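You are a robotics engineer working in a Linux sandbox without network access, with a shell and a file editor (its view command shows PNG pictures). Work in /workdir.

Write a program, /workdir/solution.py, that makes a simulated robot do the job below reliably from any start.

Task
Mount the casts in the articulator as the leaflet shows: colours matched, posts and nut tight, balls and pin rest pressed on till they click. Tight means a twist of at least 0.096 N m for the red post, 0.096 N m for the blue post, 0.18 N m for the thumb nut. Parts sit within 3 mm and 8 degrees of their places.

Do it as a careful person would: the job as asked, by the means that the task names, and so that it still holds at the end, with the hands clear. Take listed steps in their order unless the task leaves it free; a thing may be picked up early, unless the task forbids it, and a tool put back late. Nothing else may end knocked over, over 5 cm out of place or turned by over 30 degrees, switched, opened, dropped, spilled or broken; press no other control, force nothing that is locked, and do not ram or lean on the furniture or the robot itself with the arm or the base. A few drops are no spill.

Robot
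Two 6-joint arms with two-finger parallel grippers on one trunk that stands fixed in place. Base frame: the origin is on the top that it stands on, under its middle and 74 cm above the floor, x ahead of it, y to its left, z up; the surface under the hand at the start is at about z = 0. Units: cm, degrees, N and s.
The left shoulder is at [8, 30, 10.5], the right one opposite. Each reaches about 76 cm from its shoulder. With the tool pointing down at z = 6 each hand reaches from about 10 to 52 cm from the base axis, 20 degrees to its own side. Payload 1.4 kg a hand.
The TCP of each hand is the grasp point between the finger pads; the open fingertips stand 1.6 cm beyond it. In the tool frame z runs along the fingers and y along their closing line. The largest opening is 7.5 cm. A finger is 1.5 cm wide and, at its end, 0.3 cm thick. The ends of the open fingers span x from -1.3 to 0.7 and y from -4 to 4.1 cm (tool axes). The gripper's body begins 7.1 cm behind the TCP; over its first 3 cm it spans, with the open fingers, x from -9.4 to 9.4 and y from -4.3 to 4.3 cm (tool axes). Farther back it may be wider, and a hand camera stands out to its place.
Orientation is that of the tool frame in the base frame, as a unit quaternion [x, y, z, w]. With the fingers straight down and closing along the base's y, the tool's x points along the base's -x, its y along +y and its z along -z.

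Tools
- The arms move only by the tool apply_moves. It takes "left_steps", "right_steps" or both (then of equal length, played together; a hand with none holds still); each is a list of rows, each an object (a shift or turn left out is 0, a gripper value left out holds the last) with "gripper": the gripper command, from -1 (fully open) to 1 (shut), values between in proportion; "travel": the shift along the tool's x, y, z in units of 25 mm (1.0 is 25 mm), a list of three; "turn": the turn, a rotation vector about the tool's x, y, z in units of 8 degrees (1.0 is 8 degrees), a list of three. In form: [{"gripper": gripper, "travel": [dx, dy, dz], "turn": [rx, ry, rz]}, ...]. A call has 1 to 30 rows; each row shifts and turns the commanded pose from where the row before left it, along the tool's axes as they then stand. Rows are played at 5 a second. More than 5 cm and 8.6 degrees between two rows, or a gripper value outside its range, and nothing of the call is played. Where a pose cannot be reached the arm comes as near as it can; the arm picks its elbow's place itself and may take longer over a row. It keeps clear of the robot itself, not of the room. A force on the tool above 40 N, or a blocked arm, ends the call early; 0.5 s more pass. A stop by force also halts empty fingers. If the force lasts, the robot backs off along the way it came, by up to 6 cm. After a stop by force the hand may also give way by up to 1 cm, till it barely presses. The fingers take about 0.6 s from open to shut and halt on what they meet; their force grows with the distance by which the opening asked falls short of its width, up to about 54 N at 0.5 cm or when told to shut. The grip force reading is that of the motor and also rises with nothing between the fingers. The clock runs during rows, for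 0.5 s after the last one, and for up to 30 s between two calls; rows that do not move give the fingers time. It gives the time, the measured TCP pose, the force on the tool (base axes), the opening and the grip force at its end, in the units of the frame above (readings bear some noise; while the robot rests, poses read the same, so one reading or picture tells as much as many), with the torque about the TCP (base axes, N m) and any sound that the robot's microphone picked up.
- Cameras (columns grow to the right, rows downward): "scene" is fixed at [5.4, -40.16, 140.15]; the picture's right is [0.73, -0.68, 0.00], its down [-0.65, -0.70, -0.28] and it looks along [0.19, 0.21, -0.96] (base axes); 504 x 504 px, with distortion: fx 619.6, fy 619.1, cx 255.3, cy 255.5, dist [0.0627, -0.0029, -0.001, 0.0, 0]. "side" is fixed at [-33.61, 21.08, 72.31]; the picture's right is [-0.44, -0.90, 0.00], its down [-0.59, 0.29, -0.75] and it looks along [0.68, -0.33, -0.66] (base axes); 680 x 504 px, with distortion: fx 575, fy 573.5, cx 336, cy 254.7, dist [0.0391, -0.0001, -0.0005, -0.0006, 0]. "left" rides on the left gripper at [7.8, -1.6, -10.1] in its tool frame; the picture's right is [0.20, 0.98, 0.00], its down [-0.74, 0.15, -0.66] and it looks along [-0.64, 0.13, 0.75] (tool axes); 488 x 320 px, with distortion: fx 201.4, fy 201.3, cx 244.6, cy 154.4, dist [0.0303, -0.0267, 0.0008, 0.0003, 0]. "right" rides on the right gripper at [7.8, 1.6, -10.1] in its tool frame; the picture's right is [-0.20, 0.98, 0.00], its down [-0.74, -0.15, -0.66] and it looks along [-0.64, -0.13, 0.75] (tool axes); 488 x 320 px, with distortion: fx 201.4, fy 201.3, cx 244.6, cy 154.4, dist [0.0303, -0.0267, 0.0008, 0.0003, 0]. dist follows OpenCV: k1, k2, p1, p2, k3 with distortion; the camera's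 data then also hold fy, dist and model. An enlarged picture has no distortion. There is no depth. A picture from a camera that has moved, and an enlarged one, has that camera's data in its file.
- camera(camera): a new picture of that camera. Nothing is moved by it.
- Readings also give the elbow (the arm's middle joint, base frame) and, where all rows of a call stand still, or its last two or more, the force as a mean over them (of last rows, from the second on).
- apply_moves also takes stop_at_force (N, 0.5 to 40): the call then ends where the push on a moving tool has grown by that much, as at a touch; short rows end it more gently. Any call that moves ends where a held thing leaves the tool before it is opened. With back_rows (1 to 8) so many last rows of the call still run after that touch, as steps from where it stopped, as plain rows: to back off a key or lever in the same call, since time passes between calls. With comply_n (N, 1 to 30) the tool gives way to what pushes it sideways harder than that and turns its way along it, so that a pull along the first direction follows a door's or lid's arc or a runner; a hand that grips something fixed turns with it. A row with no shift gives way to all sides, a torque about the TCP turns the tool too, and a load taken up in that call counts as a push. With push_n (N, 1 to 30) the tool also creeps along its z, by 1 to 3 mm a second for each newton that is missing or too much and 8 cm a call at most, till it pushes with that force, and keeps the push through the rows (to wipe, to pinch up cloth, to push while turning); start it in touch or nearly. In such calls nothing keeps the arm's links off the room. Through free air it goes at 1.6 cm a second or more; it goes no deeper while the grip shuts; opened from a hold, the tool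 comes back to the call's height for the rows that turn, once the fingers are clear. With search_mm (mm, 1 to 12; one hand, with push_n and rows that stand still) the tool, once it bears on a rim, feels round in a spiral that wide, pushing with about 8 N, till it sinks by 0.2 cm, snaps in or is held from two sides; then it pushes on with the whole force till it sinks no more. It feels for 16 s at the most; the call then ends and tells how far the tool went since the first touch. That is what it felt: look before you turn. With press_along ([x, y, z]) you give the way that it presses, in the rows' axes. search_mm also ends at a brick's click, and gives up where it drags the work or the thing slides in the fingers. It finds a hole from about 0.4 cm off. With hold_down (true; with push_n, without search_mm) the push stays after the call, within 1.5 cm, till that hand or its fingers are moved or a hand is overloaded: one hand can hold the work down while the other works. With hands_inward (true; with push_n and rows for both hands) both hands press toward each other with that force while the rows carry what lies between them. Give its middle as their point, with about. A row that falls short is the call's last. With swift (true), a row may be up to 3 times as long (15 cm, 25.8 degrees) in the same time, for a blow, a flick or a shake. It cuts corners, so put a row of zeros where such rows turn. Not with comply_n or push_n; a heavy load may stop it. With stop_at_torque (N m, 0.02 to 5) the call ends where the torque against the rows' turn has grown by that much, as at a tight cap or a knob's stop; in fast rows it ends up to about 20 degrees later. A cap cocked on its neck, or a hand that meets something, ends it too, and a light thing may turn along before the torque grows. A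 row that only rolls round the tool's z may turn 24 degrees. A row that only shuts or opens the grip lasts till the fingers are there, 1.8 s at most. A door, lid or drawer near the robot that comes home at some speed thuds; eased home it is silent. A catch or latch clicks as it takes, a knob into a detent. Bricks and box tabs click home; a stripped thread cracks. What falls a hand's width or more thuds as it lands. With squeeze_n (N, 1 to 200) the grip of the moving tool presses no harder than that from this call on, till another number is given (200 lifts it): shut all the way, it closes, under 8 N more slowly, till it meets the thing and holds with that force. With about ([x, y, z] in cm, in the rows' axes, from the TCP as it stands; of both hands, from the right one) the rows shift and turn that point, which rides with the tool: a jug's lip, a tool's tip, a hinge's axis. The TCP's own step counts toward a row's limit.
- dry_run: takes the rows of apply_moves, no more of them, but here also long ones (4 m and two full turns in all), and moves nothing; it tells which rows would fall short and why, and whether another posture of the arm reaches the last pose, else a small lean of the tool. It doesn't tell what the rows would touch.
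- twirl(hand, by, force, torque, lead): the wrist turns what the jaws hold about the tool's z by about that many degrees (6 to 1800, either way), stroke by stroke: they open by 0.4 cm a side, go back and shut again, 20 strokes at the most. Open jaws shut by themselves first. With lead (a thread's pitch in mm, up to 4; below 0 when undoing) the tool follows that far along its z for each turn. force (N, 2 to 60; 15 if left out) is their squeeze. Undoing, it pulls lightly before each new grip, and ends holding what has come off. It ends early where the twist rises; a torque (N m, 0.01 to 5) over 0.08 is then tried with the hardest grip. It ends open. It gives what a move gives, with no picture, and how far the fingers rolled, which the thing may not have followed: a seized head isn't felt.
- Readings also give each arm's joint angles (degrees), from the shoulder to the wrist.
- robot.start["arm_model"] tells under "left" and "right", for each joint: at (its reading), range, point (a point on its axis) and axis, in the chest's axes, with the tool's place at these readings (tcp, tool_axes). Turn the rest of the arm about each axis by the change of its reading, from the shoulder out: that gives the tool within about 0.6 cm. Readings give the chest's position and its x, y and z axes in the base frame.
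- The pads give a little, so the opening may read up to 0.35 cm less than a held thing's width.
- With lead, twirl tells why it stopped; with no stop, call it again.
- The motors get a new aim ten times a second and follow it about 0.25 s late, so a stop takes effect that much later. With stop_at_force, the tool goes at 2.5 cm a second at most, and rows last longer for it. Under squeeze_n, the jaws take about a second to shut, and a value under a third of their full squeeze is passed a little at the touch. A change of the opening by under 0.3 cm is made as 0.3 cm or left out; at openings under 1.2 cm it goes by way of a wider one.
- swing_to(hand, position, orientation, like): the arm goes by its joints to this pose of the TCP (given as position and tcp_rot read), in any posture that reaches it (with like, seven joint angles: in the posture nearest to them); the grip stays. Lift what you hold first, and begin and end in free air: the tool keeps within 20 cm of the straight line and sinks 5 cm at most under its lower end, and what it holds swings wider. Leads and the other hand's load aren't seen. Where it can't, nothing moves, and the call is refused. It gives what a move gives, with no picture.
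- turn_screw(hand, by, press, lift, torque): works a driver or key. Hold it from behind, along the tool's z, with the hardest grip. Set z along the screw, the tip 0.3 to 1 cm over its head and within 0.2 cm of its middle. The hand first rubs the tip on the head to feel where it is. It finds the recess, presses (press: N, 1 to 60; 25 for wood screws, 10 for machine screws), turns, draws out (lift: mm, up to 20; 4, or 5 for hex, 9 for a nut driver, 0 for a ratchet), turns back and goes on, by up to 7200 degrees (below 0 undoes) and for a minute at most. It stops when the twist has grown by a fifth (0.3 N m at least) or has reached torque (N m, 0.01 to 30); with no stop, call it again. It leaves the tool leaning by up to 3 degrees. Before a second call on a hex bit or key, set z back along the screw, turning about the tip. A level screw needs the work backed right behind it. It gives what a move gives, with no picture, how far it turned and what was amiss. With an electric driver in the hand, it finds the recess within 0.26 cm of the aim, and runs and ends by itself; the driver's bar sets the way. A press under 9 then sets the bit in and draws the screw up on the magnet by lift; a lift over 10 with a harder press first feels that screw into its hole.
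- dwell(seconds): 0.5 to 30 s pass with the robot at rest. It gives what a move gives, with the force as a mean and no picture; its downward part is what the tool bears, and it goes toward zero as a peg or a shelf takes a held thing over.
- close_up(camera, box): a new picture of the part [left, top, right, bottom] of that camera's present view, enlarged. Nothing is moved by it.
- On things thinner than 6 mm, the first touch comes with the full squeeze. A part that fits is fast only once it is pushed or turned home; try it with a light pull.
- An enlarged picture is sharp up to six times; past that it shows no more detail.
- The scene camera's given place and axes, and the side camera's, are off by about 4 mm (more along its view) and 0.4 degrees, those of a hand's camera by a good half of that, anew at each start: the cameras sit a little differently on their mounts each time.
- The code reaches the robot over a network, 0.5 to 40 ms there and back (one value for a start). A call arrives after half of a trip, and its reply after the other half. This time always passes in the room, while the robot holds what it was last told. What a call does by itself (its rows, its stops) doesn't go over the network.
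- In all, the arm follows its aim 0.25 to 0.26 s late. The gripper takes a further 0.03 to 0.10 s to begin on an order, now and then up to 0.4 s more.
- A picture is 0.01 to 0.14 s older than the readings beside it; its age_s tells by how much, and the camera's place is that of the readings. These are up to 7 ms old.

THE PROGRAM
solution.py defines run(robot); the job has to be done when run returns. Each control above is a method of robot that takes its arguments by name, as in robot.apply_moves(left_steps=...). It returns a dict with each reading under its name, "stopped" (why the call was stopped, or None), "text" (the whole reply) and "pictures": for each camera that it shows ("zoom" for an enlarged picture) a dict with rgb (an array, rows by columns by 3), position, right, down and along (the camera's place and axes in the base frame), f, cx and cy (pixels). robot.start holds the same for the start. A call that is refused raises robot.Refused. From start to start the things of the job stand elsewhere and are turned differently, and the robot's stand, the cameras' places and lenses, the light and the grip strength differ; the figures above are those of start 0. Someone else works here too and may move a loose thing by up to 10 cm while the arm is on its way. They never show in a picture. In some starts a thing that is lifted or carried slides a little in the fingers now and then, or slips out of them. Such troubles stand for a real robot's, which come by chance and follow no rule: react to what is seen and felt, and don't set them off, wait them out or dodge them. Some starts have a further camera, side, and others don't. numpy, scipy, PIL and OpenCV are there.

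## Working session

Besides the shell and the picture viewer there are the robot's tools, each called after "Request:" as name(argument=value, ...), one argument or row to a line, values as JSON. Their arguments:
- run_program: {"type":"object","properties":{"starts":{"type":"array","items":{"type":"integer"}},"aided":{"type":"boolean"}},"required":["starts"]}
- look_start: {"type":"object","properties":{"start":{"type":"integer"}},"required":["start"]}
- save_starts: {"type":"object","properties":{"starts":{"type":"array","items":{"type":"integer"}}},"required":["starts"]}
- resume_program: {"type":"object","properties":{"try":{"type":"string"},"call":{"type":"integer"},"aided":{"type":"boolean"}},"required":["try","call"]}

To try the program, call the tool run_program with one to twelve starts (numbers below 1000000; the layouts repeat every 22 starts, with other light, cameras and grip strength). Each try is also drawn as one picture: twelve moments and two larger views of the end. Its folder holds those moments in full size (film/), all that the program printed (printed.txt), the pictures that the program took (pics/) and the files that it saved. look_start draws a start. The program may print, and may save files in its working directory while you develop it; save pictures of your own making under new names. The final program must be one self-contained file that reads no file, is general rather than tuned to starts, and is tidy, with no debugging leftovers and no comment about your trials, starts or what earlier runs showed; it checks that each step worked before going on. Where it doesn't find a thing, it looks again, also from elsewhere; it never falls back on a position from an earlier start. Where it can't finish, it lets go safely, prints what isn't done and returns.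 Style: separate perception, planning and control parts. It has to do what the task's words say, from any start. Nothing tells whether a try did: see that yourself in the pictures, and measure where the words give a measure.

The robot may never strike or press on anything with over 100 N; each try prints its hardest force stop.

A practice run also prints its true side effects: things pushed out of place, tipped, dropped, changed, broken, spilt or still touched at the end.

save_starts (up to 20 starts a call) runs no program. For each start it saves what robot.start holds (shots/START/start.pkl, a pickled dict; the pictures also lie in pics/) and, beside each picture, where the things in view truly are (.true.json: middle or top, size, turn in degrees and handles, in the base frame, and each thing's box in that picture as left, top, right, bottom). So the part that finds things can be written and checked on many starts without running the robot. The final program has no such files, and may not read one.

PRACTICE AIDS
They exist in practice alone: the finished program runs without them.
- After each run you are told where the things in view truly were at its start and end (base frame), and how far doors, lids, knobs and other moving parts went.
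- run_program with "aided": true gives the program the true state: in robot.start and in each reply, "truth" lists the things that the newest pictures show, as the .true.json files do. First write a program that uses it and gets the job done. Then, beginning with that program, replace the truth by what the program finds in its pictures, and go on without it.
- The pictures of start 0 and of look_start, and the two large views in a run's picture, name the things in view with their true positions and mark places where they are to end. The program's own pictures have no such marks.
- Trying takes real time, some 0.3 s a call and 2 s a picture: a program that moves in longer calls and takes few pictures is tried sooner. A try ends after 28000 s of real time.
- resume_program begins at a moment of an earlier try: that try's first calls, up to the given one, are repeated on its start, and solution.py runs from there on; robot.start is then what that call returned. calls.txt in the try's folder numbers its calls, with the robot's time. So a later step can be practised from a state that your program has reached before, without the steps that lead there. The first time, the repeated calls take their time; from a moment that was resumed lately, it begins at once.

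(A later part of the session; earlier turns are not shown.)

```bash
cd /workdir && ls && cmp solution.py solution_051.py && echo same && wc -l src/*.py && cat dev/x9.py && diff -r src_062 src
```

```text
build.py
dev
ends
pics
runs
shots
solution.py
solution_051.py
src
src_045
src_047
src_048
src_049
src_050
src_051
src_051a
src_052
src_056
src_062
start0
same
   120 src/a_geometry.py
   200 src/b_shapes.py
   118 src/b_things.py
   217 src/c_belief.py
   215 src/c_vision.py
   174 src/c_weyes.py
   505 src/c_xfinder.py
    95 src/d_kinematics.py
   175 src/e_room.py
   536 src/f_planner.py
    49 src/f_steps.py
   207 src/g_arm.py
   655 src/h_skills.py
   151 src/i_job.py
  3417 total
def run(robot):
    go_on_later(robot,'/workdir/runs/052_start254/cp_3.pkl',4,['blue ball'])
diff -r src_062/f_planner.py src/f_planner.py
81a82,90
> def touches(spot):
>     """Poses in which the shut fingertips bear on a spot, from all sides above it."""
>     angles = np.array(list(itertools.product(ANY_YAW, range(-45, 46, 15), range(-60, 61, 15)))) * DEG
>     turns = rot(angles[:, :1] * Z) @ DOWN @ rot(angles[:, 1:2] * Y) @ rot(angles[:, 2:] * X)
>     corners = level(rectangle(-0.5, 0.5, -0.3, 0.3), 1.5) @ turns.transpose(0, 2, 1)
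>     bearing = np.exp(-corners[..., 2:] / 0.05)
>     return pose(spot - (bearing * corners).sum(1) / bearing.sum(1), turns)
> 
> 
452a462,488
>     def hand_costs(self, tools, openings, moved, lift):
>         """How bad each pose of the tool is for the left hand, and for the right one."""
>         return np.array([self.tool_costs(side, tools, openings, self.room(side, moved, True), lift) for side in SIDES])
> 
>     def reach_costs(self, name, T, grips, lift):
>         """For each hand: how bad it is to take a part at the pose T with each of these grips."""
>         tools, openings = np.array([g.on(T) for g in grips]), np.array([g.opening for g in grips])
>         costs = self.hand_costs(tools, openings, {name: None if name in OUTLINE_GRIPS else T}, lift)
>         return costs + [g.cost + self.restless * self.random.random() for g in grips]
> 
>     def drag(self, name):
>         """The hand, the tool's pose on top of a small round part and the shift that draws it to where a grip gets it."""
>         T, body = self.belief.pose(name), SHAPES[name].solids[0]
>         tools = touches(np.r_[point(T, body.centre)[:2], carry(T, body.corners)[:, 2].max()])
>         room, shut = self.room("left", {name: None}, True), np.zeros(len(tools))
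>         starts, drags = self.hand_costs(tools, shut, {name: None}, 1.0), []
>         headings = np.outer((1, -1), unit(T[:3, 2] * (1, 1, 0))) if lies(T) else level(circle(1)[::2], 0)
>         for way in np.vstack([3 * headings, 6 * headings]) if np.isfinite(starts.min()) else []:
>             path = shifted(T, np.outer((0, 0.3, 0.6, 1), way))
>             free = room.clearance(placed_balls(path, BALLS[name]), np.inf)
>             if free.min() > min(free[0], 0.5) - 0.2 and self.finder.table.depth(path[-1, :3, 3]) > 3:
>                 costs = starts + self.hand_costs(shifted(tools, way), shut, {name: None}, 1.0)
>                 hand, k = np.unravel_index(costs.argmin(), costs.shape)
>                 later = self.reach_costs(name, path[-1], all_grips(name, T), 1.5).min()
>                 drags.append((costs.min() + later + norm(way) / 3, SIDES[hand], tools[k], way))
>         return min((drag for drag in drags if np.isfinite(drag[0])), key=lambda drag: drag[0], default=[None])[1:] or None
> 
455,458c491,492
<         grips, own = grips_on(name, T), {name: None if name in OUTLINE_GRIPS else T}
<         tools, openings = np.array([g.on(T) for g in grips]), np.array([g.opening for g in grips])
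<         costs = np.array([self.tool_costs(side, tools, openings, self.room(side, own, True), lift) for side in SIDES])
<         costs += [g.cost + self.restless * self.random.random() for g in grips]
---
>         grips = grips_on(name, T)
>         costs = self.reach_costs(name, T, grips, lift)
484,485c518
<         return (self.somehow(lambda: self.transfer(*task), lambda: self.bring_nearer(all_grips, *task))
<                 or self.somehow(lambda: self.bring_nearer(cramped_grips, *task)))
---
>         return self.somehow(lambda: self.transfer(*task), lambda: self.bring_nearer(all_grips, *task))
diff -r src_062/h_skills.py src/h_skills.py
386a387,408
>     def drag(self, name):
>         """Bear on the top of a part that no grip reaches, and draw it along the table."""
>         plan = self.planner.somehow(lambda: self.planner.drag(name))
>         if plan is None:
>             return
>         side, tool, way = plan
>         arm, planned = self.use(side), point(self.belief.pose(name), SHAPES[name].solids[0].centre)
> 
>         def aim(height):
>             return shifted(tool, point(self.belief.pose(name), SHAPES[name].solids[0].centre) - planned + height * Z)
> 
>         self.go_over(arm, aim(0), 0, 0.1)
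>         self.sight(side, name)
>         for height in (0.6, 0.3):
>             arm.settle(aim(height), TIP, (0.1, 0.15), 3)
>             self.eyes.look(side, [name])
>         T = self.belief.pose(name)
>         arm.trace(shifted(aim(-0.1), np.outer(np.linspace(-0.3, 1, 20).clip(0), way)), push=3.0)
>         self.rise(arm, 2.5)
>         self.rest_on_table(name, shifted(T, way), T)
>         self.sight(side, name)
> 
392a415,416
>                 if step.name in ROUND_PARTS:
>                     self.drag(step.name)
```

```bash
cd /workdir && cat src/f_planner.py
```

```text
# ======================================================================================
# Planning: grips and moves
# ======================================================================================

PAD = np.array([(x, 0, z) for z in np.arange(1.55, -1.6, -0.1)
                for x in np.arange(0.55, max(-1.5, 0.9 * z - 1.95), -0.1)])


@dataclass
class Grip:
    """A pose of the tool in a part's frame, the part's width between the pads, and a penalty.

    The fingers close along a level line, or one that is off level by the slant. With a skew the hand
    comes turned about the upright. Either way, the closing fingers turn the part to suit them.
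    """
    pose: np.ndarray
    width: float
    cost: float = 0.0
    spare: float = 1.3
    skew: float = 0.0
    slant: float = 0.0

    @property
    def opening(self):
        return min(self.width + self.spare, FULL_OPENING)

    def on(self, T):
        """Where the tool goes for this grip on a part at the pose T."""
        tool = T @ self.pose
        line = unit(tool[:3, 1] * (1, 1, 0))
        turn = rot(self.skew * Z) @ rot(self.slant * np.cross(line, Z)) @ turn_onto(tool[:3, 1], line)
        return shifted(turned(tool, turn, point(tool, Z)), 0.35 * self.opening * abs(self.slant) * Z)


def grips_at(centre, heights, width, yaws=(0,), tilts=range(-50, 51, 10), cost=0.0):
    """Grips whose pads close on an upright line of a part, between two heights.

    At yaw 0 they close along the part's y. A tilt turns the tool about its closing line.
    """
    out = []
    for tilt in tilts:
        lean = DOWN @ rot(tilt * DEG * Y)
        pad = PAD @ lean.T
        lift = heights[0] - pad[:, 2].min()
        ahead = -pad[pad[:, 2] + lift < heights[1] + 0.01, 0].mean() if tilt else 0.0
        out += [Grip(flat_pose(*centre, yaw * DEG) @ pose((ahead, 0, lift), lean), width, cost) for yaw in yaws]
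    return out


def side_grips(heights, width):
    """Grips on a round part that lies on its side, with the fingertips just clear of the table."""
    out = []
    for tilt in (45, 50, 55, 60, 70, 80, 90, 100, 110, 120, 130, 135):
        for side in (1, -1):
            lean = DOWN @ rot(side * tilt * DEG * Y)
            pad = PAD @ lean.T
            ahead = -side * (width / 2 - 0.2 - (-side * pad[:, 0]).max())
            touching = pad[np.abs(pad[:, 0] + ahead) < 0.1, 2]
            lift = max(np.mean(heights) - touching.mean(), (heights[0] - pad[:, 2].min()) if tilt < 90 else -np.inf)
            out.append(Grip(pose((ahead, 0, lift), lean), width, 0.3 if side > 0 else 0.8))
    return out


def end_grips(length):
    """Grips on both ends of a short round part that lies on its side."""
    lying = pose(length / 2 * Z, np.array([-Y, Z, -X]).T)
    return [Grip(lying @ grip.pose, length, 1.0) for grip in grips_at((0, 0), (-0.65, 0.5), length, both_ways(0))]


def tip_presses(centre, radius):
    """Poses in which the nearly shut fingertips bear on a ball, or with radius 0 on a flat top."""
    out = []
    for tilt in range(-20, 21, 5):
        lean = DOWN @ rot(tilt * DEG * Y)
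        tip = (-0.5 * np.sign(tilt) * (radius == 0), 0, 1.55 + 0.9 * radius)
        out.append(Grip(pose(centre - lean @ tip, lean), 0.0, abs(tilt) / 10, 0.6))
    return out


def touches(spot):
    """Poses in which the shut fingertips bear on a spot, from all sides above it."""
    angles = np.array(list(itertools.product(ANY_YAW, range(-45, 46, 15), range(-60, 61, 15)))) * DEG
    turns = rot(angles[:, :1] * Z) @ DOWN @ rot(angles[:, 1:2] * Y) @ rot(angles[:, 2:] * X)
    corners = level(rectangle(-0.5, 0.5, -0.3, 0.3), 1.5) @ turns.transpose(0, 2, 1)
    bearing = np.exp(-corners[..., 2:] / 0.05)
    return pose(spot - (bearing * corners).sum(1) / bearing.sum(1), turns)


def both_ways(*yaws):
    return [yaw + half for yaw in yaws for half in (0, 180)]


def cast_grips(heights):
    return grips_at((0, 0), heights, 5.6, both_ways(0)) + grips_at((0, 1.4), heights, 6.65, both_ways(90), cost=0.5)


def outline_grips(outline, heights):
    """Grips across a flat part, at all the yaws at which its two farthest ends lie opposite each other."""
    out = []
    for yaw in range(0, 360, 10):
        turn = rot(yaw * DEG * Z)[:2, :2]
        seen = outline @ turn
        ends = np.array([np.average(seen, 0, np.exp(side * seen[:, 1] / 0.1)) for side in (1, -1)])
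        offset, width = np.ptp(ends, axis=0)
        if offset < 1.3:
            out += grips_at(turn @ ends.mean(0), heights, width, [yaw], cost=0.5 + offset)
    return out


ANY_YAW = range(0, 360, 15)
GRIPS = {
    "base": grips_at((0, 0.5), (0.5, 1.5), 6.4, both_ways(90))
    + grips_at((0, -4), (0.5, 1.5), 6.4, both_ways(90), cost=0.5),
    "red post": grips_at((0, 0), (4.2, 6.7), 1.8, tilts=range(-70, 71, 10)) + side_grips((4.2, 6.7), 1.8),
    "beam": grips_at((0, 0), (0.15, 1.0), 2.2),
    "red ball": grips_at((0, 0), (0.25, 1.3), 1.8) + side_grips((0.15, 1.3), 1.8),
    "green plate": grips_at((0, 0), (0.2, 1.0), 5.6, ANY_YAW),
    "pin rest": grips_at((0, 0), (0.25, 1.2), 3.0),
    "lower cast": cast_grips((0.9, 2.3)),
    "wax bite": grips_at((0, -0.2), (0.15, 1.0), 5.1, both_ways(0))
    + grips_at((0, 1.0), (0.15, 1.0), 6.6, both_ways(90), cost=0.5),
    "upper cast": cast_grips((2.0, 3.7)),
    "upper arm": grips_at((0, 2.6), (0.45, 1.2), 2.4, both_ways(90)),
    "incisal pin": grips_at((0, 0), (10.0, 11.6), 1.4, tilts=range(-35, 16, 5))
    + grips_at((0, 0), (10.0, 11.6), 1.4, tilts=(-60, -50, -40, 30, 40, 50), cost=4) + side_grips((10.0, 11.6), 1.4),
    "thumb nut": grips_at((0, 0), (0.3, 1.6), 2.8),
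}
GRIPS.update({"blue post": GRIPS["red post"], "blue ball": GRIPS["red ball"], "orange plate": GRIPS["green plate"]})
OFF_CENTRE_GRIPS = {
    "red ball": end_grips(2.58),
    "blue ball": end_grips(2.58),
    "upper arm": [g for x in (-2.7, 2.7) for g in grips_at((x, 5.78), (0.45, 1.2), 2.4, both_ways(0))],
    "beam": [g for x in (-3.5, 3.5) for g in grips_at((x, 0), (0.15, 1.0), 2.2)],
}
OUTLINE_GRIPS = {"lower cast": outline_grips(CAST, (0.9, 2.3)), "wax bite": outline_grips(BITE, (0.15, 1.0)),
                 "upper cast": outline_grips(CAST, (2.0, 3.7))}
SCREW_TILTS = 0, 5, -5, 10, -10, 20, -20, 30, -30, 40, -40, 50, -50
SCREW_GRIPS = {name: grips_at((0, 0), heights, width, tilts=SCREW_TILTS) for name, heights, width in (
    ("red post", (4.2, 6.7), 1.8), ("blue post", (4.2, 6.7), 1.8), ("thumb nut", (0.3, 1.6), 2.8))}
PRESSES = {"red ball": tip_presses(1.88 * Z, 0.7), "blue ball": tip_presses(1.88 * Z, 0.7),
           "pin rest": tip_presses(1.2 * Z, 0)}


def alike(name, T):
    """The turns about its own z that leave a part at the pose T as it is; on its side, y ends level."""
    if name not in ROUND_PARTS:
        yaws = np.array([0, np.pi][:1 + (name == "beam")])
    elif lies(T):
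        yaws = np.arctan2(T[2, 1], T[2, 0]) + np.array([0, np.pi])
    else:
        yaws = np.array(ANY_YAW) * DEG - yaw_of(T)
    return pose(rotation=rot(yaws[:, None] * Z))


def all_grips(name, T):
    """Every grip on a part at the pose T, also those that only serve to shift it."""
    skews = range(-30, 31, 10) if lies(T) or name not in ROUND_PARTS else [0]
    return OUTLINE_GRIPS.get(name) or [
        replace(g, pose=turn @ g.pose, skew=skew * DEG, spare=g.spare + abs(skew) / 20, cost=g.cost + abs(skew) / 10)
        for turn in alike(name, T) for g in GRIPS[name] + OFF_CENTRE_GRIPS.get(name, []) for skew in skews]


def cramped_grips(name, T):
    """Grips for a part that lies close to the robot: less wide open, or slanting as far as both pads still meet it."""
    grips = [replace(g, slant=slant * DEG, spare=g.spare - less, cost=g.cost + abs(slant) / 10 + less)
             for g in all_grips(name, T) for slant in (0, -14, 14, -21, 21) for less in (0, 0.5)]
    return [g for g in grips if g.opening * abs(g.slant) < 1.15]


def solid_box(solid, margin):
    """The centre, half sizes and corner radius of a box around a solid."""
    halves = np.ptp(solid.corners, axis=0) / 2
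    corners = np.abs(solid.corners - solid.centre)[:, :2]
    rounding = max(r for r in np.linspace(0, halves[:2].min(), 9)
                   if norm(np.maximum(corners - halves[:2] + r, 0)).max() < r + 0.06)
    return solid.centre, halves + margin, rounding + margin


def box_balls(centre, halves, rounding):
    radius = max(halves.min(), 0.6)
    inner = np.maximum(halves - radius, 0)
    places = np.array(list(itertools.product(*(np.linspace(-h, h, int(np.ceil(h / radius)) + 1) for h in inner))))
    flat = np.maximum(np.abs(places[:, :2]) - halves[:2] + rounding, 0)
    excess = np.maximum(norm(flat) - max(rounding - radius, 0), 0) * (rounding > radius)
    places[:, :2] -= np.sign(places[:, :2]) * unit(flat) * excess[:, None]
    return np.c_[centre + places, np.full(len(places), radius)]


BOXES = {name: [solid_box(s, 0.4 * (name in SCENERY)) for s in shape.solids] for name, shape in SHAPES.items()}
BALLS = {name: np.vstack([box_balls(*box) for box in boxes]) for name, boxes in BOXES.items() if name not in SCENERY}


PARKINGS = np.array([(swing, -22, 106, 75, 90, 0) for swing in (-15, -30, -45)] + [(-60, 15, 80, 60, 90, 0)]) * DEG
RAISED, STRETCHED = np.array([(-15, -22, 84, 75, 90, 0), (-15, 3, 60, 75, 90, 0)]) * DEG
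LEANING = np.array([60, 45, 25, 55, 90, 0]) * DEG
CAUTIONS = 0.6, 0.1, -0.4
RELAY_COST = 3.0
MAST_BOXES = [(MAST_POSE @ pose(45 * Z), (2.6, 2.6, 45), 2.6),
              (pose(), (5.3, 5.3, 5), 5.3), (pose(), (4.3, 4.3, 11), 4.3)]
SIGHT_LINE = np.linspace((7.8, 0, -10, 0), (3.8, 0, -2.5, 0), 6)


@dataclass
class Leg:
    """One carry: the hand, its grip, the pose to put the part in, and whether that is its seat."""
    side: str
    grip: Grip
    goal: np.ndarray
    cost: float
    last: bool = False


class Planner:
    """Finds postures, routes and grips that keep clear of everything that is known."""

    def __init__(self, belief, finder):
        self.belief, self.finder, self.working = belief, finder, None
        self.passed = np.vstack([arm_balls(hand, side, joints, FULL_OPENING)
                                 for side, hand in belief.hands.items() for joints in (hand.joints, PARKINGS[0])])
        self.guards = {side: Guard(hand.chain, side) for side, hand in belief.hands.items()}
        self.caution, self.parking = CAUTIONS[0], PARKINGS[0]
        self.restless, self.random = 0.0, np.random.default_rng(0)

    def somehow(self, *plans):
        """What one of these ways of planning finds, as cautiously and with the idle arm as little aside as will do."""
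        for self.caution, plan, self.parking in itertools.product(CAUTIONS, plans, PARKINGS):
            found = plan()
            if found is not None:
                return found
        self.caution, self.parking = CAUTIONS[0], PARKINGS[0]
        return None

    def overhang(self, side, joints):
        """How far an arm sticks out beyond the table and where it has been; there is no telling what stands there."""
        known = Area(np.vstack([self.finder.table.corners, self.passed[:, :3]]))
        return -known.depth(arm_balls(self.belief.hands[side], side, joints, FULL_OPENING)).min(-1)

    def keeps_in(self, side, joints):
        return self.overhang(side, joints) < 2

    def parked(self, side):
        return self.parking if self.keeps_in(side, self.parking) else PARKINGS[0]

    def held(self, side):
        return [n for n in SHAPES if self.belief.root(n) == side]

    def load(self, side):
        """Balls that fill what a hand holds, in tool axes."""
        loads = [placed_balls(self.belief.frames[n].pose, BALLS[n]) for n in self.held(side)]
        return np.vstack(loads) if loads else None

    def room(self, side, moved=None, parked=False):
        """What one arm has to keep clear of, now or once the other is parked; moved gives some things other poses."""
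        known = self.belief.known(SHAPES)
        poses = {n: self.belief.pose(n) for n in known if self.belief.root(n) is None} | (moved or {})
        haunted = [(n, self.belief.pose(on) @ T) for (n, on), (T, _) in self.finder.haunts.items() if n not in known]
        boxes = [(T @ pose(centre), halves, rounding) for n, T in [*poses.items(), *haunted] if T is not None
                 for centre, halves, rounding in BOXES[n]]
        for other, hand in self.belief.hands.items():
            boxes += [(T @ pose(hand.chain.foot), (3.7, 10.1, 6.7), 0.1) for T in (np.eye(4), hand.footing)]
            if other != side:
                boxes.append((pose(hand.chain.foot + (0, 0, 7)), (5.5, 5.5, 8), 5.5))
                balls = arm_balls(hand, other, self.parked(other) if parked else hand.joints, FULL_OPENING)
                boxes += [(pose(b[:3]), (b[3] + 4,) * 3, b[3] + 4) for b in balls[balls[:, 3] > 0.75][::2]]
        return Room(boxes + MAST_BOXES)

    def clearance(self, side, room, joints, opening, load=None, table=0.0):
        balls = arm_balls(self.belief.hands[side], side, joints, opening, load)
        balls[..., :LINK_BALLS, 3] += 0.4 + self.caution
        guard = self.guards[side].clearance(joints, opening) - self.caution
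        return np.minimum(room.clearance(balls, table), guard)

    def route(self, side, goal, opening):
        """Postures that lead the arm, with what it holds, to the posture goal."""
        hand, room, load = self.belief.hands[side], self.room(side), self.load(side)
        if self.clearance(side, room, goal[None], opening, load)[0] < -0.5:
            raise Trouble(f"something is in the {side} arm's way")

        def draw(random):
            for reach in (0.15, 0.3, 0.5, 0.9, 1.3):
                low, high = np.minimum(hand.joints, goal) - reach, np.maximum(hand.joints, goal) + reach
                yield from hand.chain.within(random.uniform(low, high, (60, 6)), 3 * DEG)

        def anywhere(joints):
            return self.clearance(side, room, joints, opening, load)

        def over_table(joints):
            return np.minimum(anywhere(joints), 2.5 + allowed - self.overhang(side, joints))

        allowed = max(self.overhang(side, np.array([hand.joints, goal])).max() + 0.5, 2)
        for clearance, margin in itertools.product((over_table, anywhere), (2.5, 1.2)):
            route = find_route(hand.joints, goal, clearance, draw, margin)
            if route is not None:
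                return np.array(route)
        raise Trouble(f"the {side} arm finds no free way")

    def eased(self, side, T):
        """The posture for a pose, with the tool leaning outward as far as the wrist needs it."""
        hand = self.belief.hands[side]
        axis = unit(np.cross(T[:3, 3] - hand.chain.foot, Z))
        joints, slack = hand.joints_for(np.array([turned(T, rot(a * DEG * axis), T[:3, 3]) for a in range(0, 50, 3)]))
        return joints[np.argmax(slack >= min(slack.max(), 2 * DEG))] if slack.max() > 0 else None

    def over(self, side, T, height, opening):
        """A posture well over a pose; where the arm is less free there, a lower one, down to just over this height."""
        postures = [self.eased(side, shifted(T, (height + more) * Z)) for more in (2.5, 1.5, 0.8, 0.2)]
        postures = np.array([joints for joints in postures if joints is not None])
        if not len(postures):
            return None
        free = self.clearance(side, self.room(side), postures, opening, self.load(side))
        return postures[np.minimum(free, CAUTIONS[0] - self.caution).argmax()]

    def tool_costs(self, side, tools, openings, room, lift):
        """How bad each pose of the tool is for a hand that comes to it from above; inf where it won't do."""
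        hand = self.belief.hands[side]
        costs = np.full(len(tools), np.inf)
        use = np.flatnonzero(tools[:, 2, 2] < -0.2)
        if not len(use):
            return costs
        ways = [hand.joints_for(shifted(tools[use], height * Z)) for height in (0, lift)]
        slack = np.min([s for _, s in ways], 0)
        for opening in np.unique(openings[use][slack > 1.5 * DEG]):
            pick = np.flatnonzero((slack > 1.5 * DEG) & (openings[use] == opening))
            low, high = (q[pick] for q, _ in ways)
            free = self.clearance(side, room, low, opening, table=0.45)
            for share in (0.5, 1):
                still, lifted = free > 0.15, low + share * (high - low)
                if still.any():
                    free[still] = np.minimum(free[still], self.clearance(side, room, lifted[still], opening))
            hidden = 2 * (1.2 - room.clearance(placed_balls(tools[use[pick]], SIGHT_LINE), np.inf)).clip(0, 1.5)
            risk = 0.5 / free.clip(0.1) + 6 * DEG / slack[pick] + 0.6 * self.overhang(side, low).clip(0)
            costs[use[pick]] = np.where(free > 0.15, risk + hidden, np.inf)
        return costs + np.arccos(-tools[:, 2, 2].clip(-1, 1)) / (40 * DEG)

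    def grip_costs(self, side, name, grips, T, lift, among=None):
        """For each grip on a part at the pose T: how bad it is, and the best turn of it about the part."""
        turns = alike(name, T)
        among = np.arange(len(grips)) if among is None else np.flatnonzero(among)
        tools = T @ turns @ np.array([grips[k].pose for k in among])[:, None]
        openings = np.repeat([grips[k].opening for k in among], len(turns))
        costs = np.full((len(grips), len(turns)), np.inf)
        room = self.room(side, {name: T}, parked=True)
        costs[among] = self.tool_costs(side, tools.reshape(-1, 4, 4), openings, room, lift).reshape(len(among), -1)
        costs += self.restless * self.random.random(costs.shape[0])[:, None]
        return costs.min(1) + [g.cost / 2 for g in grips], turns[costs.argmin(1)]

    def viewpoint(self, side, target, roll, distance=10):
        """A free posture from which a hand's camera sees a point, with the tool rolled by that much."""
        hand, room = self.belief.hands[side], self.room(side, parked=True)
        outward = np.arctan2(*(target - hand.chain.foot)[1::-1])
        for away, lean in itertools.product(distance + np.array([0, 4, 8, 14, 20]), (10, 20, 30, 0, 40, 50, -10)):
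            R = rot(outward * Z) @ rot(-lean * DEG * Y) @ DOWN @ rot(roll * DEG * Z)
            joints, slack = hand.joints_for(pose(target - R @ (4.9 - 0.29 * away, 0, away), R))
            free = slack > 3 * DEG and self.clearance(side, room, joints[None], FULL_OPENING)[0] > 4
            if free and self.keeps_in(side, joints):
                return joints
        return None

    def aside(self, side, joints, opening):
        """A free posture like this one, but with the camera swung round the tool for a second view."""
        hand = self.belief.hands[side]
        rolls = np.outer(np.array([55, 45, 35]) * DEG, [1, -1]).ravel() * np.sign(hand.joints[5] - joints[5] + 1e-6)
        postures = joints + np.outer(rolls, np.eye(6)[5])
        free = self.clearance(side, self.room(side), postures, opening, self.load(side))
        fine = (free > 1.2) & (hand.chain.slack(postures) > 1.5 * DEG)
        return postures[fine.argmax()] if fine.any() else None

    def approach(self, name, grips):
        """The hand and the grip that come best to just over a part, or None."""
        raised = [replace(g, pose=shifted(g.pose, 0.6 * Z)) for g in grips]
        ways = {side: self.grip_costs(side, name, raised, self.belief.pose(name), 0.5) for side in SIDES}
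        side = min(SIDES, key=lambda s: ways[s][0].min() + self.change_cost(s))
        costs, turns = ways[side]
        k = costs.argmin()
        return (side, replace(grips[k], pose=turns[k] @ grips[k].pose)) if np.isfinite(costs[k]) else None

    def change_cost(self, side):
        return 0.0 if side == self.working else 0.5

    def sweep(self, name, T, grips):
        """The hand, the grip and the angle of the longest clockwise stroke that turns a part at T."""
        yaws = -np.arange(0, 720, 6) * DEG
        turns = pose(rotation=rot(yaws[:, None] * Z))
        strokes = []
        for side, grip in itertools.product(SIDES, grips):
            room = self.room(side, {name: T}, parked=True)
            costs = self.tool_costs(side, T @ turns[:60] @ grip.pose, np.full(60, grip.opening), room, 0.6)
            fine = np.tile(costs < 6, 2)
            for first in np.flatnonzero(fine[:60] & ~np.roll(fine, 1)[:60]):
                count = np.argmin(fine[first:])
                cost = costs[(first + np.arange(count)) % 60].mean() + self.change_cost(side)
                worth = min(count, 34) * (1 - 0.12 * cost)
                first, count = first + max(count - 34, 0) // 2, min(count, 34)
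                strokes.append((worth, side, replace(grip, pose=turns[first] @ grip.pose), (count - 1) * 6 * DEG))
        return max(strokes, key=lambda s: s[0])[1:] if strokes else None

    def handy_rests(self, name, T, sides, near):
        """For each of a few places that these hands reach well: the free poses in which a part at T may be left."""
        spots = grid_of([(8, -45), (52, 46)], 3.0)
        spots = spots[self.finder.table.depth(spots) > 5 + SHAPES[name].radius]
        rests = pose(level(spots, 0))[:, None] @ resting_poses(name, T)
        balls, free = placed_balls(rests.reshape(-1, 4, 4), BALLS[name]), np.inf
        awkward = 0.05 * norm(spots - near[:2]) + 0.5 * self.finder.unexplained(level(spots, 0))
        for side in sides:
            room, outward = self.room(side, {name: None}, True), spots - self.belief.hands[side].chain.foot[:2]
            free = np.minimum(free, room.clearance(balls, np.inf).reshape(len(spots), -1))
            tools = pose(level(spots, 3), rot(np.arctan2(*outward.T[::-1])[:, None] * Z) @ rot(-10 * DEG * Y) @ DOWN)
            costs = self.tool_costs(side, tools, np.full(len(spots), 5.0), room, 3)
            awkward += (np.abs(norm(outward) - 34) + costs) / len(sides)
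        order = np.argsort(awkward - 2 * free.mean(1))
        order = order[np.isfinite(awkward[order]) & (free[order].max(1) > 2)]
        return [rests[k][free[k] > 2] for k in order[spread_out(spots[order], 7, 6)]]

    def transfer(self, name, T, goal, lift, drop):
        """The first leg of a part's way from T to its goal: straight there, or onto the table for a new grip."""
        grips = GRIPS[name]
        takes = {side: self.grip_costs(side, name, grips, T, lift) for side in SIDES}
        gives = {side: self.grip_costs(side, name, grips, goal, drop) for side in SIDES}

        def leg(side, take, give, to):
            costs = take[0] + give[0]
            k = costs.argmin()
            grip = replace(grips[k], pose=take[1][k] @ grips[k].pose)
            return Leg(side, grip, to @ give[1][k] @ inverse(take[1][k]), costs[k], to is goal)

        plans = [[leg(side, takes[side], gives[side], goal)] for side in SIDES]

        def cost(plan):
            return sum(one.cost for one in plan) + RELAY_COST * (len(plan) - 1) + self.change_cost(plan[0].side)

        def least(hands):
            return takes[hands[0]][0].min() + gives[hands[1]][0].min()

        for first, second in sorted(itertools.product(SIDES, SIDES), key=least):
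            good_enough = least((first, second)) + RELAY_COST + 3
            if min(map(cost, plans)) <= good_enough:
                break
            for rests in self.handy_rests(name, T, {first, second}, goal[:3, 3]):
                if min(map(cost, plans)) <= good_enough:
                    break
                for rest in rests:
                    put = self.grip_costs(first, name, grips, rest, 1.5, np.isfinite(takes[first][0]))
                    if np.isfinite(put[0].min()):
                        again = self.grip_costs(second, name, grips, rest, 1.5, np.isfinite(gives[second][0]))
                        plans.append([leg(first, takes[first], put, rest), leg(second, again, gives[second], goal)])
        best = min(plans, key=cost)
        return best[0] if np.isfinite(cost(best)) else None

    def put_away(self, side, name, grip, fall=0.0):
        """Legs that take a part in this grip to handy places on the table, or so little over it; the best first."""
        T, room, legs = self.belief.pose(name), self.room(side, {name: None}, True), []
        for rest in itertools.chain(*self.handy_rests(name, T, [side], T[:3, 3])):
            rests = rest @ alike(name, np.eye(4))
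            tools = shifted(rests @ grip.pose, fall * Z)
            costs = self.tool_costs(side, tools, np.full(len(rests), grip.opening), room, 1.5)
            costs[np.abs(tools[:, 2, 1]) > 0.14] = np.inf
            legs.append(Leg(side, grip, rests[costs.argmin()], costs.min()))
        return sorted((leg for leg in legs if np.isfinite(leg.cost)), key=lambda leg: leg.cost)

    def hand_costs(self, tools, openings, moved, lift):
        """How bad each pose of the tool is for the left hand, and for the right one."""
        return np.array([self.tool_costs(side, tools, openings, self.room(side, moved, True), lift) for side in SIDES])

    def reach_costs(self, name, T, grips, lift):
        """For each hand: how bad it is to take a part at the pose T with each of these grips."""
        tools, openings = np.array([g.on(T) for g in grips]), np.array([g.opening for g in grips])
        costs = self.hand_costs(tools, openings, {name: None if name in OUTLINE_GRIPS else T}, lift)
        return costs + [g.cost + self.restless * self.random.random() for g in grips]

    def drag(self, name):
        """The hand, the tool's pose on top of a small round part and the shift that draws it to where a grip gets it."""
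        T, body = self.belief.pose(name), SHAPES[name].solids[0]
        tools = touches(np.r_[point(T, body.centre)[:2], carry(T, body.corners)[:, 2].max()])
        room, shut = self.room("left", {name: None}, True), np.zeros(len(tools))
        starts, drags = self.hand_costs(tools, shut, {name: None}, 1.0), []
        headings = np.outer((1, -1), unit(T[:3, 2] * (1, 1, 0))) if lies(T) else level(circle(1)[::2], 0)
        for way in np.vstack([3 * headings, 6 * headings]) if np.isfinite(starts.min()) else []:
            path = shifted(T, np.outer((0, 0.3, 0.6, 1), way))
            free = room.clearance(placed_balls(path, BALLS[name]), np.inf)
            if free.min() > min(free[0], 0.5) - 0.2 and self.finder.table.depth(path[-1, :3, 3]) > 3:
                costs = starts + self.hand_costs(shifted(tools, way), shut, {name: None}, 1.0)
                hand, k = np.unravel_index(costs.argmin(), costs.shape)
                later = self.reach_costs(name, path[-1], all_grips(name, T), 1.5).min()
                drags.append((costs.min() + later + norm(way) / 3, SIDES[hand], tools[k], way))
        return min((drag for drag in drags if np.isfinite(drag[0])), key=lambda drag: drag[0], default=[None])[1:] or None

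    def bring_nearer(self, grips_on, name, T, goal, lift, drop):
        """A leg that takes a part, by whatever grip reaches it, to a place from where it can go on; or None."""
        grips = grips_on(name, T)
        costs = self.reach_costs(name, T, grips, lift)
        best = zip(*np.unravel_index(np.argsort(costs, None)[:min(np.isfinite(costs).sum(), 3)], costs.shape))
        legs = (leg for hand, k in best for leg in self.put_away(SIDES[hand], name, grips[k])[:24:2])
        return next((leg for leg in legs if self.transfer(name, leg.goal, goal, 1.5, drop)), None)

    def room_for_posts(self):
        """Where a stud is too near an arm's foot to screw a post on: a leg that slides the base a little. Else None."""
        T, feet = self.belief.pose("base"), np.array([hand.chain.foot for hand in self.belief.hands.values()])

        def room_at(B):
            return norm(carry(B, np.array([step.seat for step in STEPS[:2]]))[:, None] - feet).min()

        if room_at(T) > 12.5:
            return None
        middle, room = point(T, SHAPES["base"].centre), self.room("left", {"base": None}, True)
        goals = [shifted(turned(T, rot(yaw * DEG * Z), middle), shift)
                 for shift in level(np.vstack([circle(3.4)[::2], circle(2)[::5]]), 0) for yaw in range(-18, 19, 6)]
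        for margin, goal in itertools.product((0.8, 0.3, -0.3), sorted(goals, key=room_at, reverse=True)[:40]):
            if room.clearance(placed_balls(between(T, goal, (0.5, 1)), BALLS["base"]), np.inf).min() > margin:
                leg = self.somehow(lambda: self.transfer("base", T, goal, 1.5, 1.5))
                if leg and leg.last:
                    return leg
        return None

    def next_leg(self, step, seat):
        task = step.name, self.belief.pose(step.name), seat, step.lift, step.entry + 0.7
        return self.somehow(lambda: self.transfer(*task), lambda: self.bring_nearer(all_grips, *task))


def spread_out(spots, apart, count):
    """The numbers of the first few spots that lie this far apart."""
    out = []
    for k, spot in enumerate(spots):
        if len(out) < count and (norm(spots[out] - spot) >= apart).all():
            out.append(k)
    return out


def resting_poses(name, T):
    """The poses in which a part that is now at T may be left on the table, with its middle over the origin."""
    yaws = np.arange(0, 360, 45) * DEG
    count = 0 if name == "incisal pin" else 1 if name in ROUND_PARTS else 4 if name == "beam" else 8
    standing = [flat_pose(0, 0, yaw) for yaw in yaws[:count]]
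    may_lie = name == "incisal pin" or "ball" in name or lies(T) and name in ROUND_PARTS
    return np.array(standing + [lying_pose(name, 0, 0, yaw) for yaw in yaws if may_lie])
```

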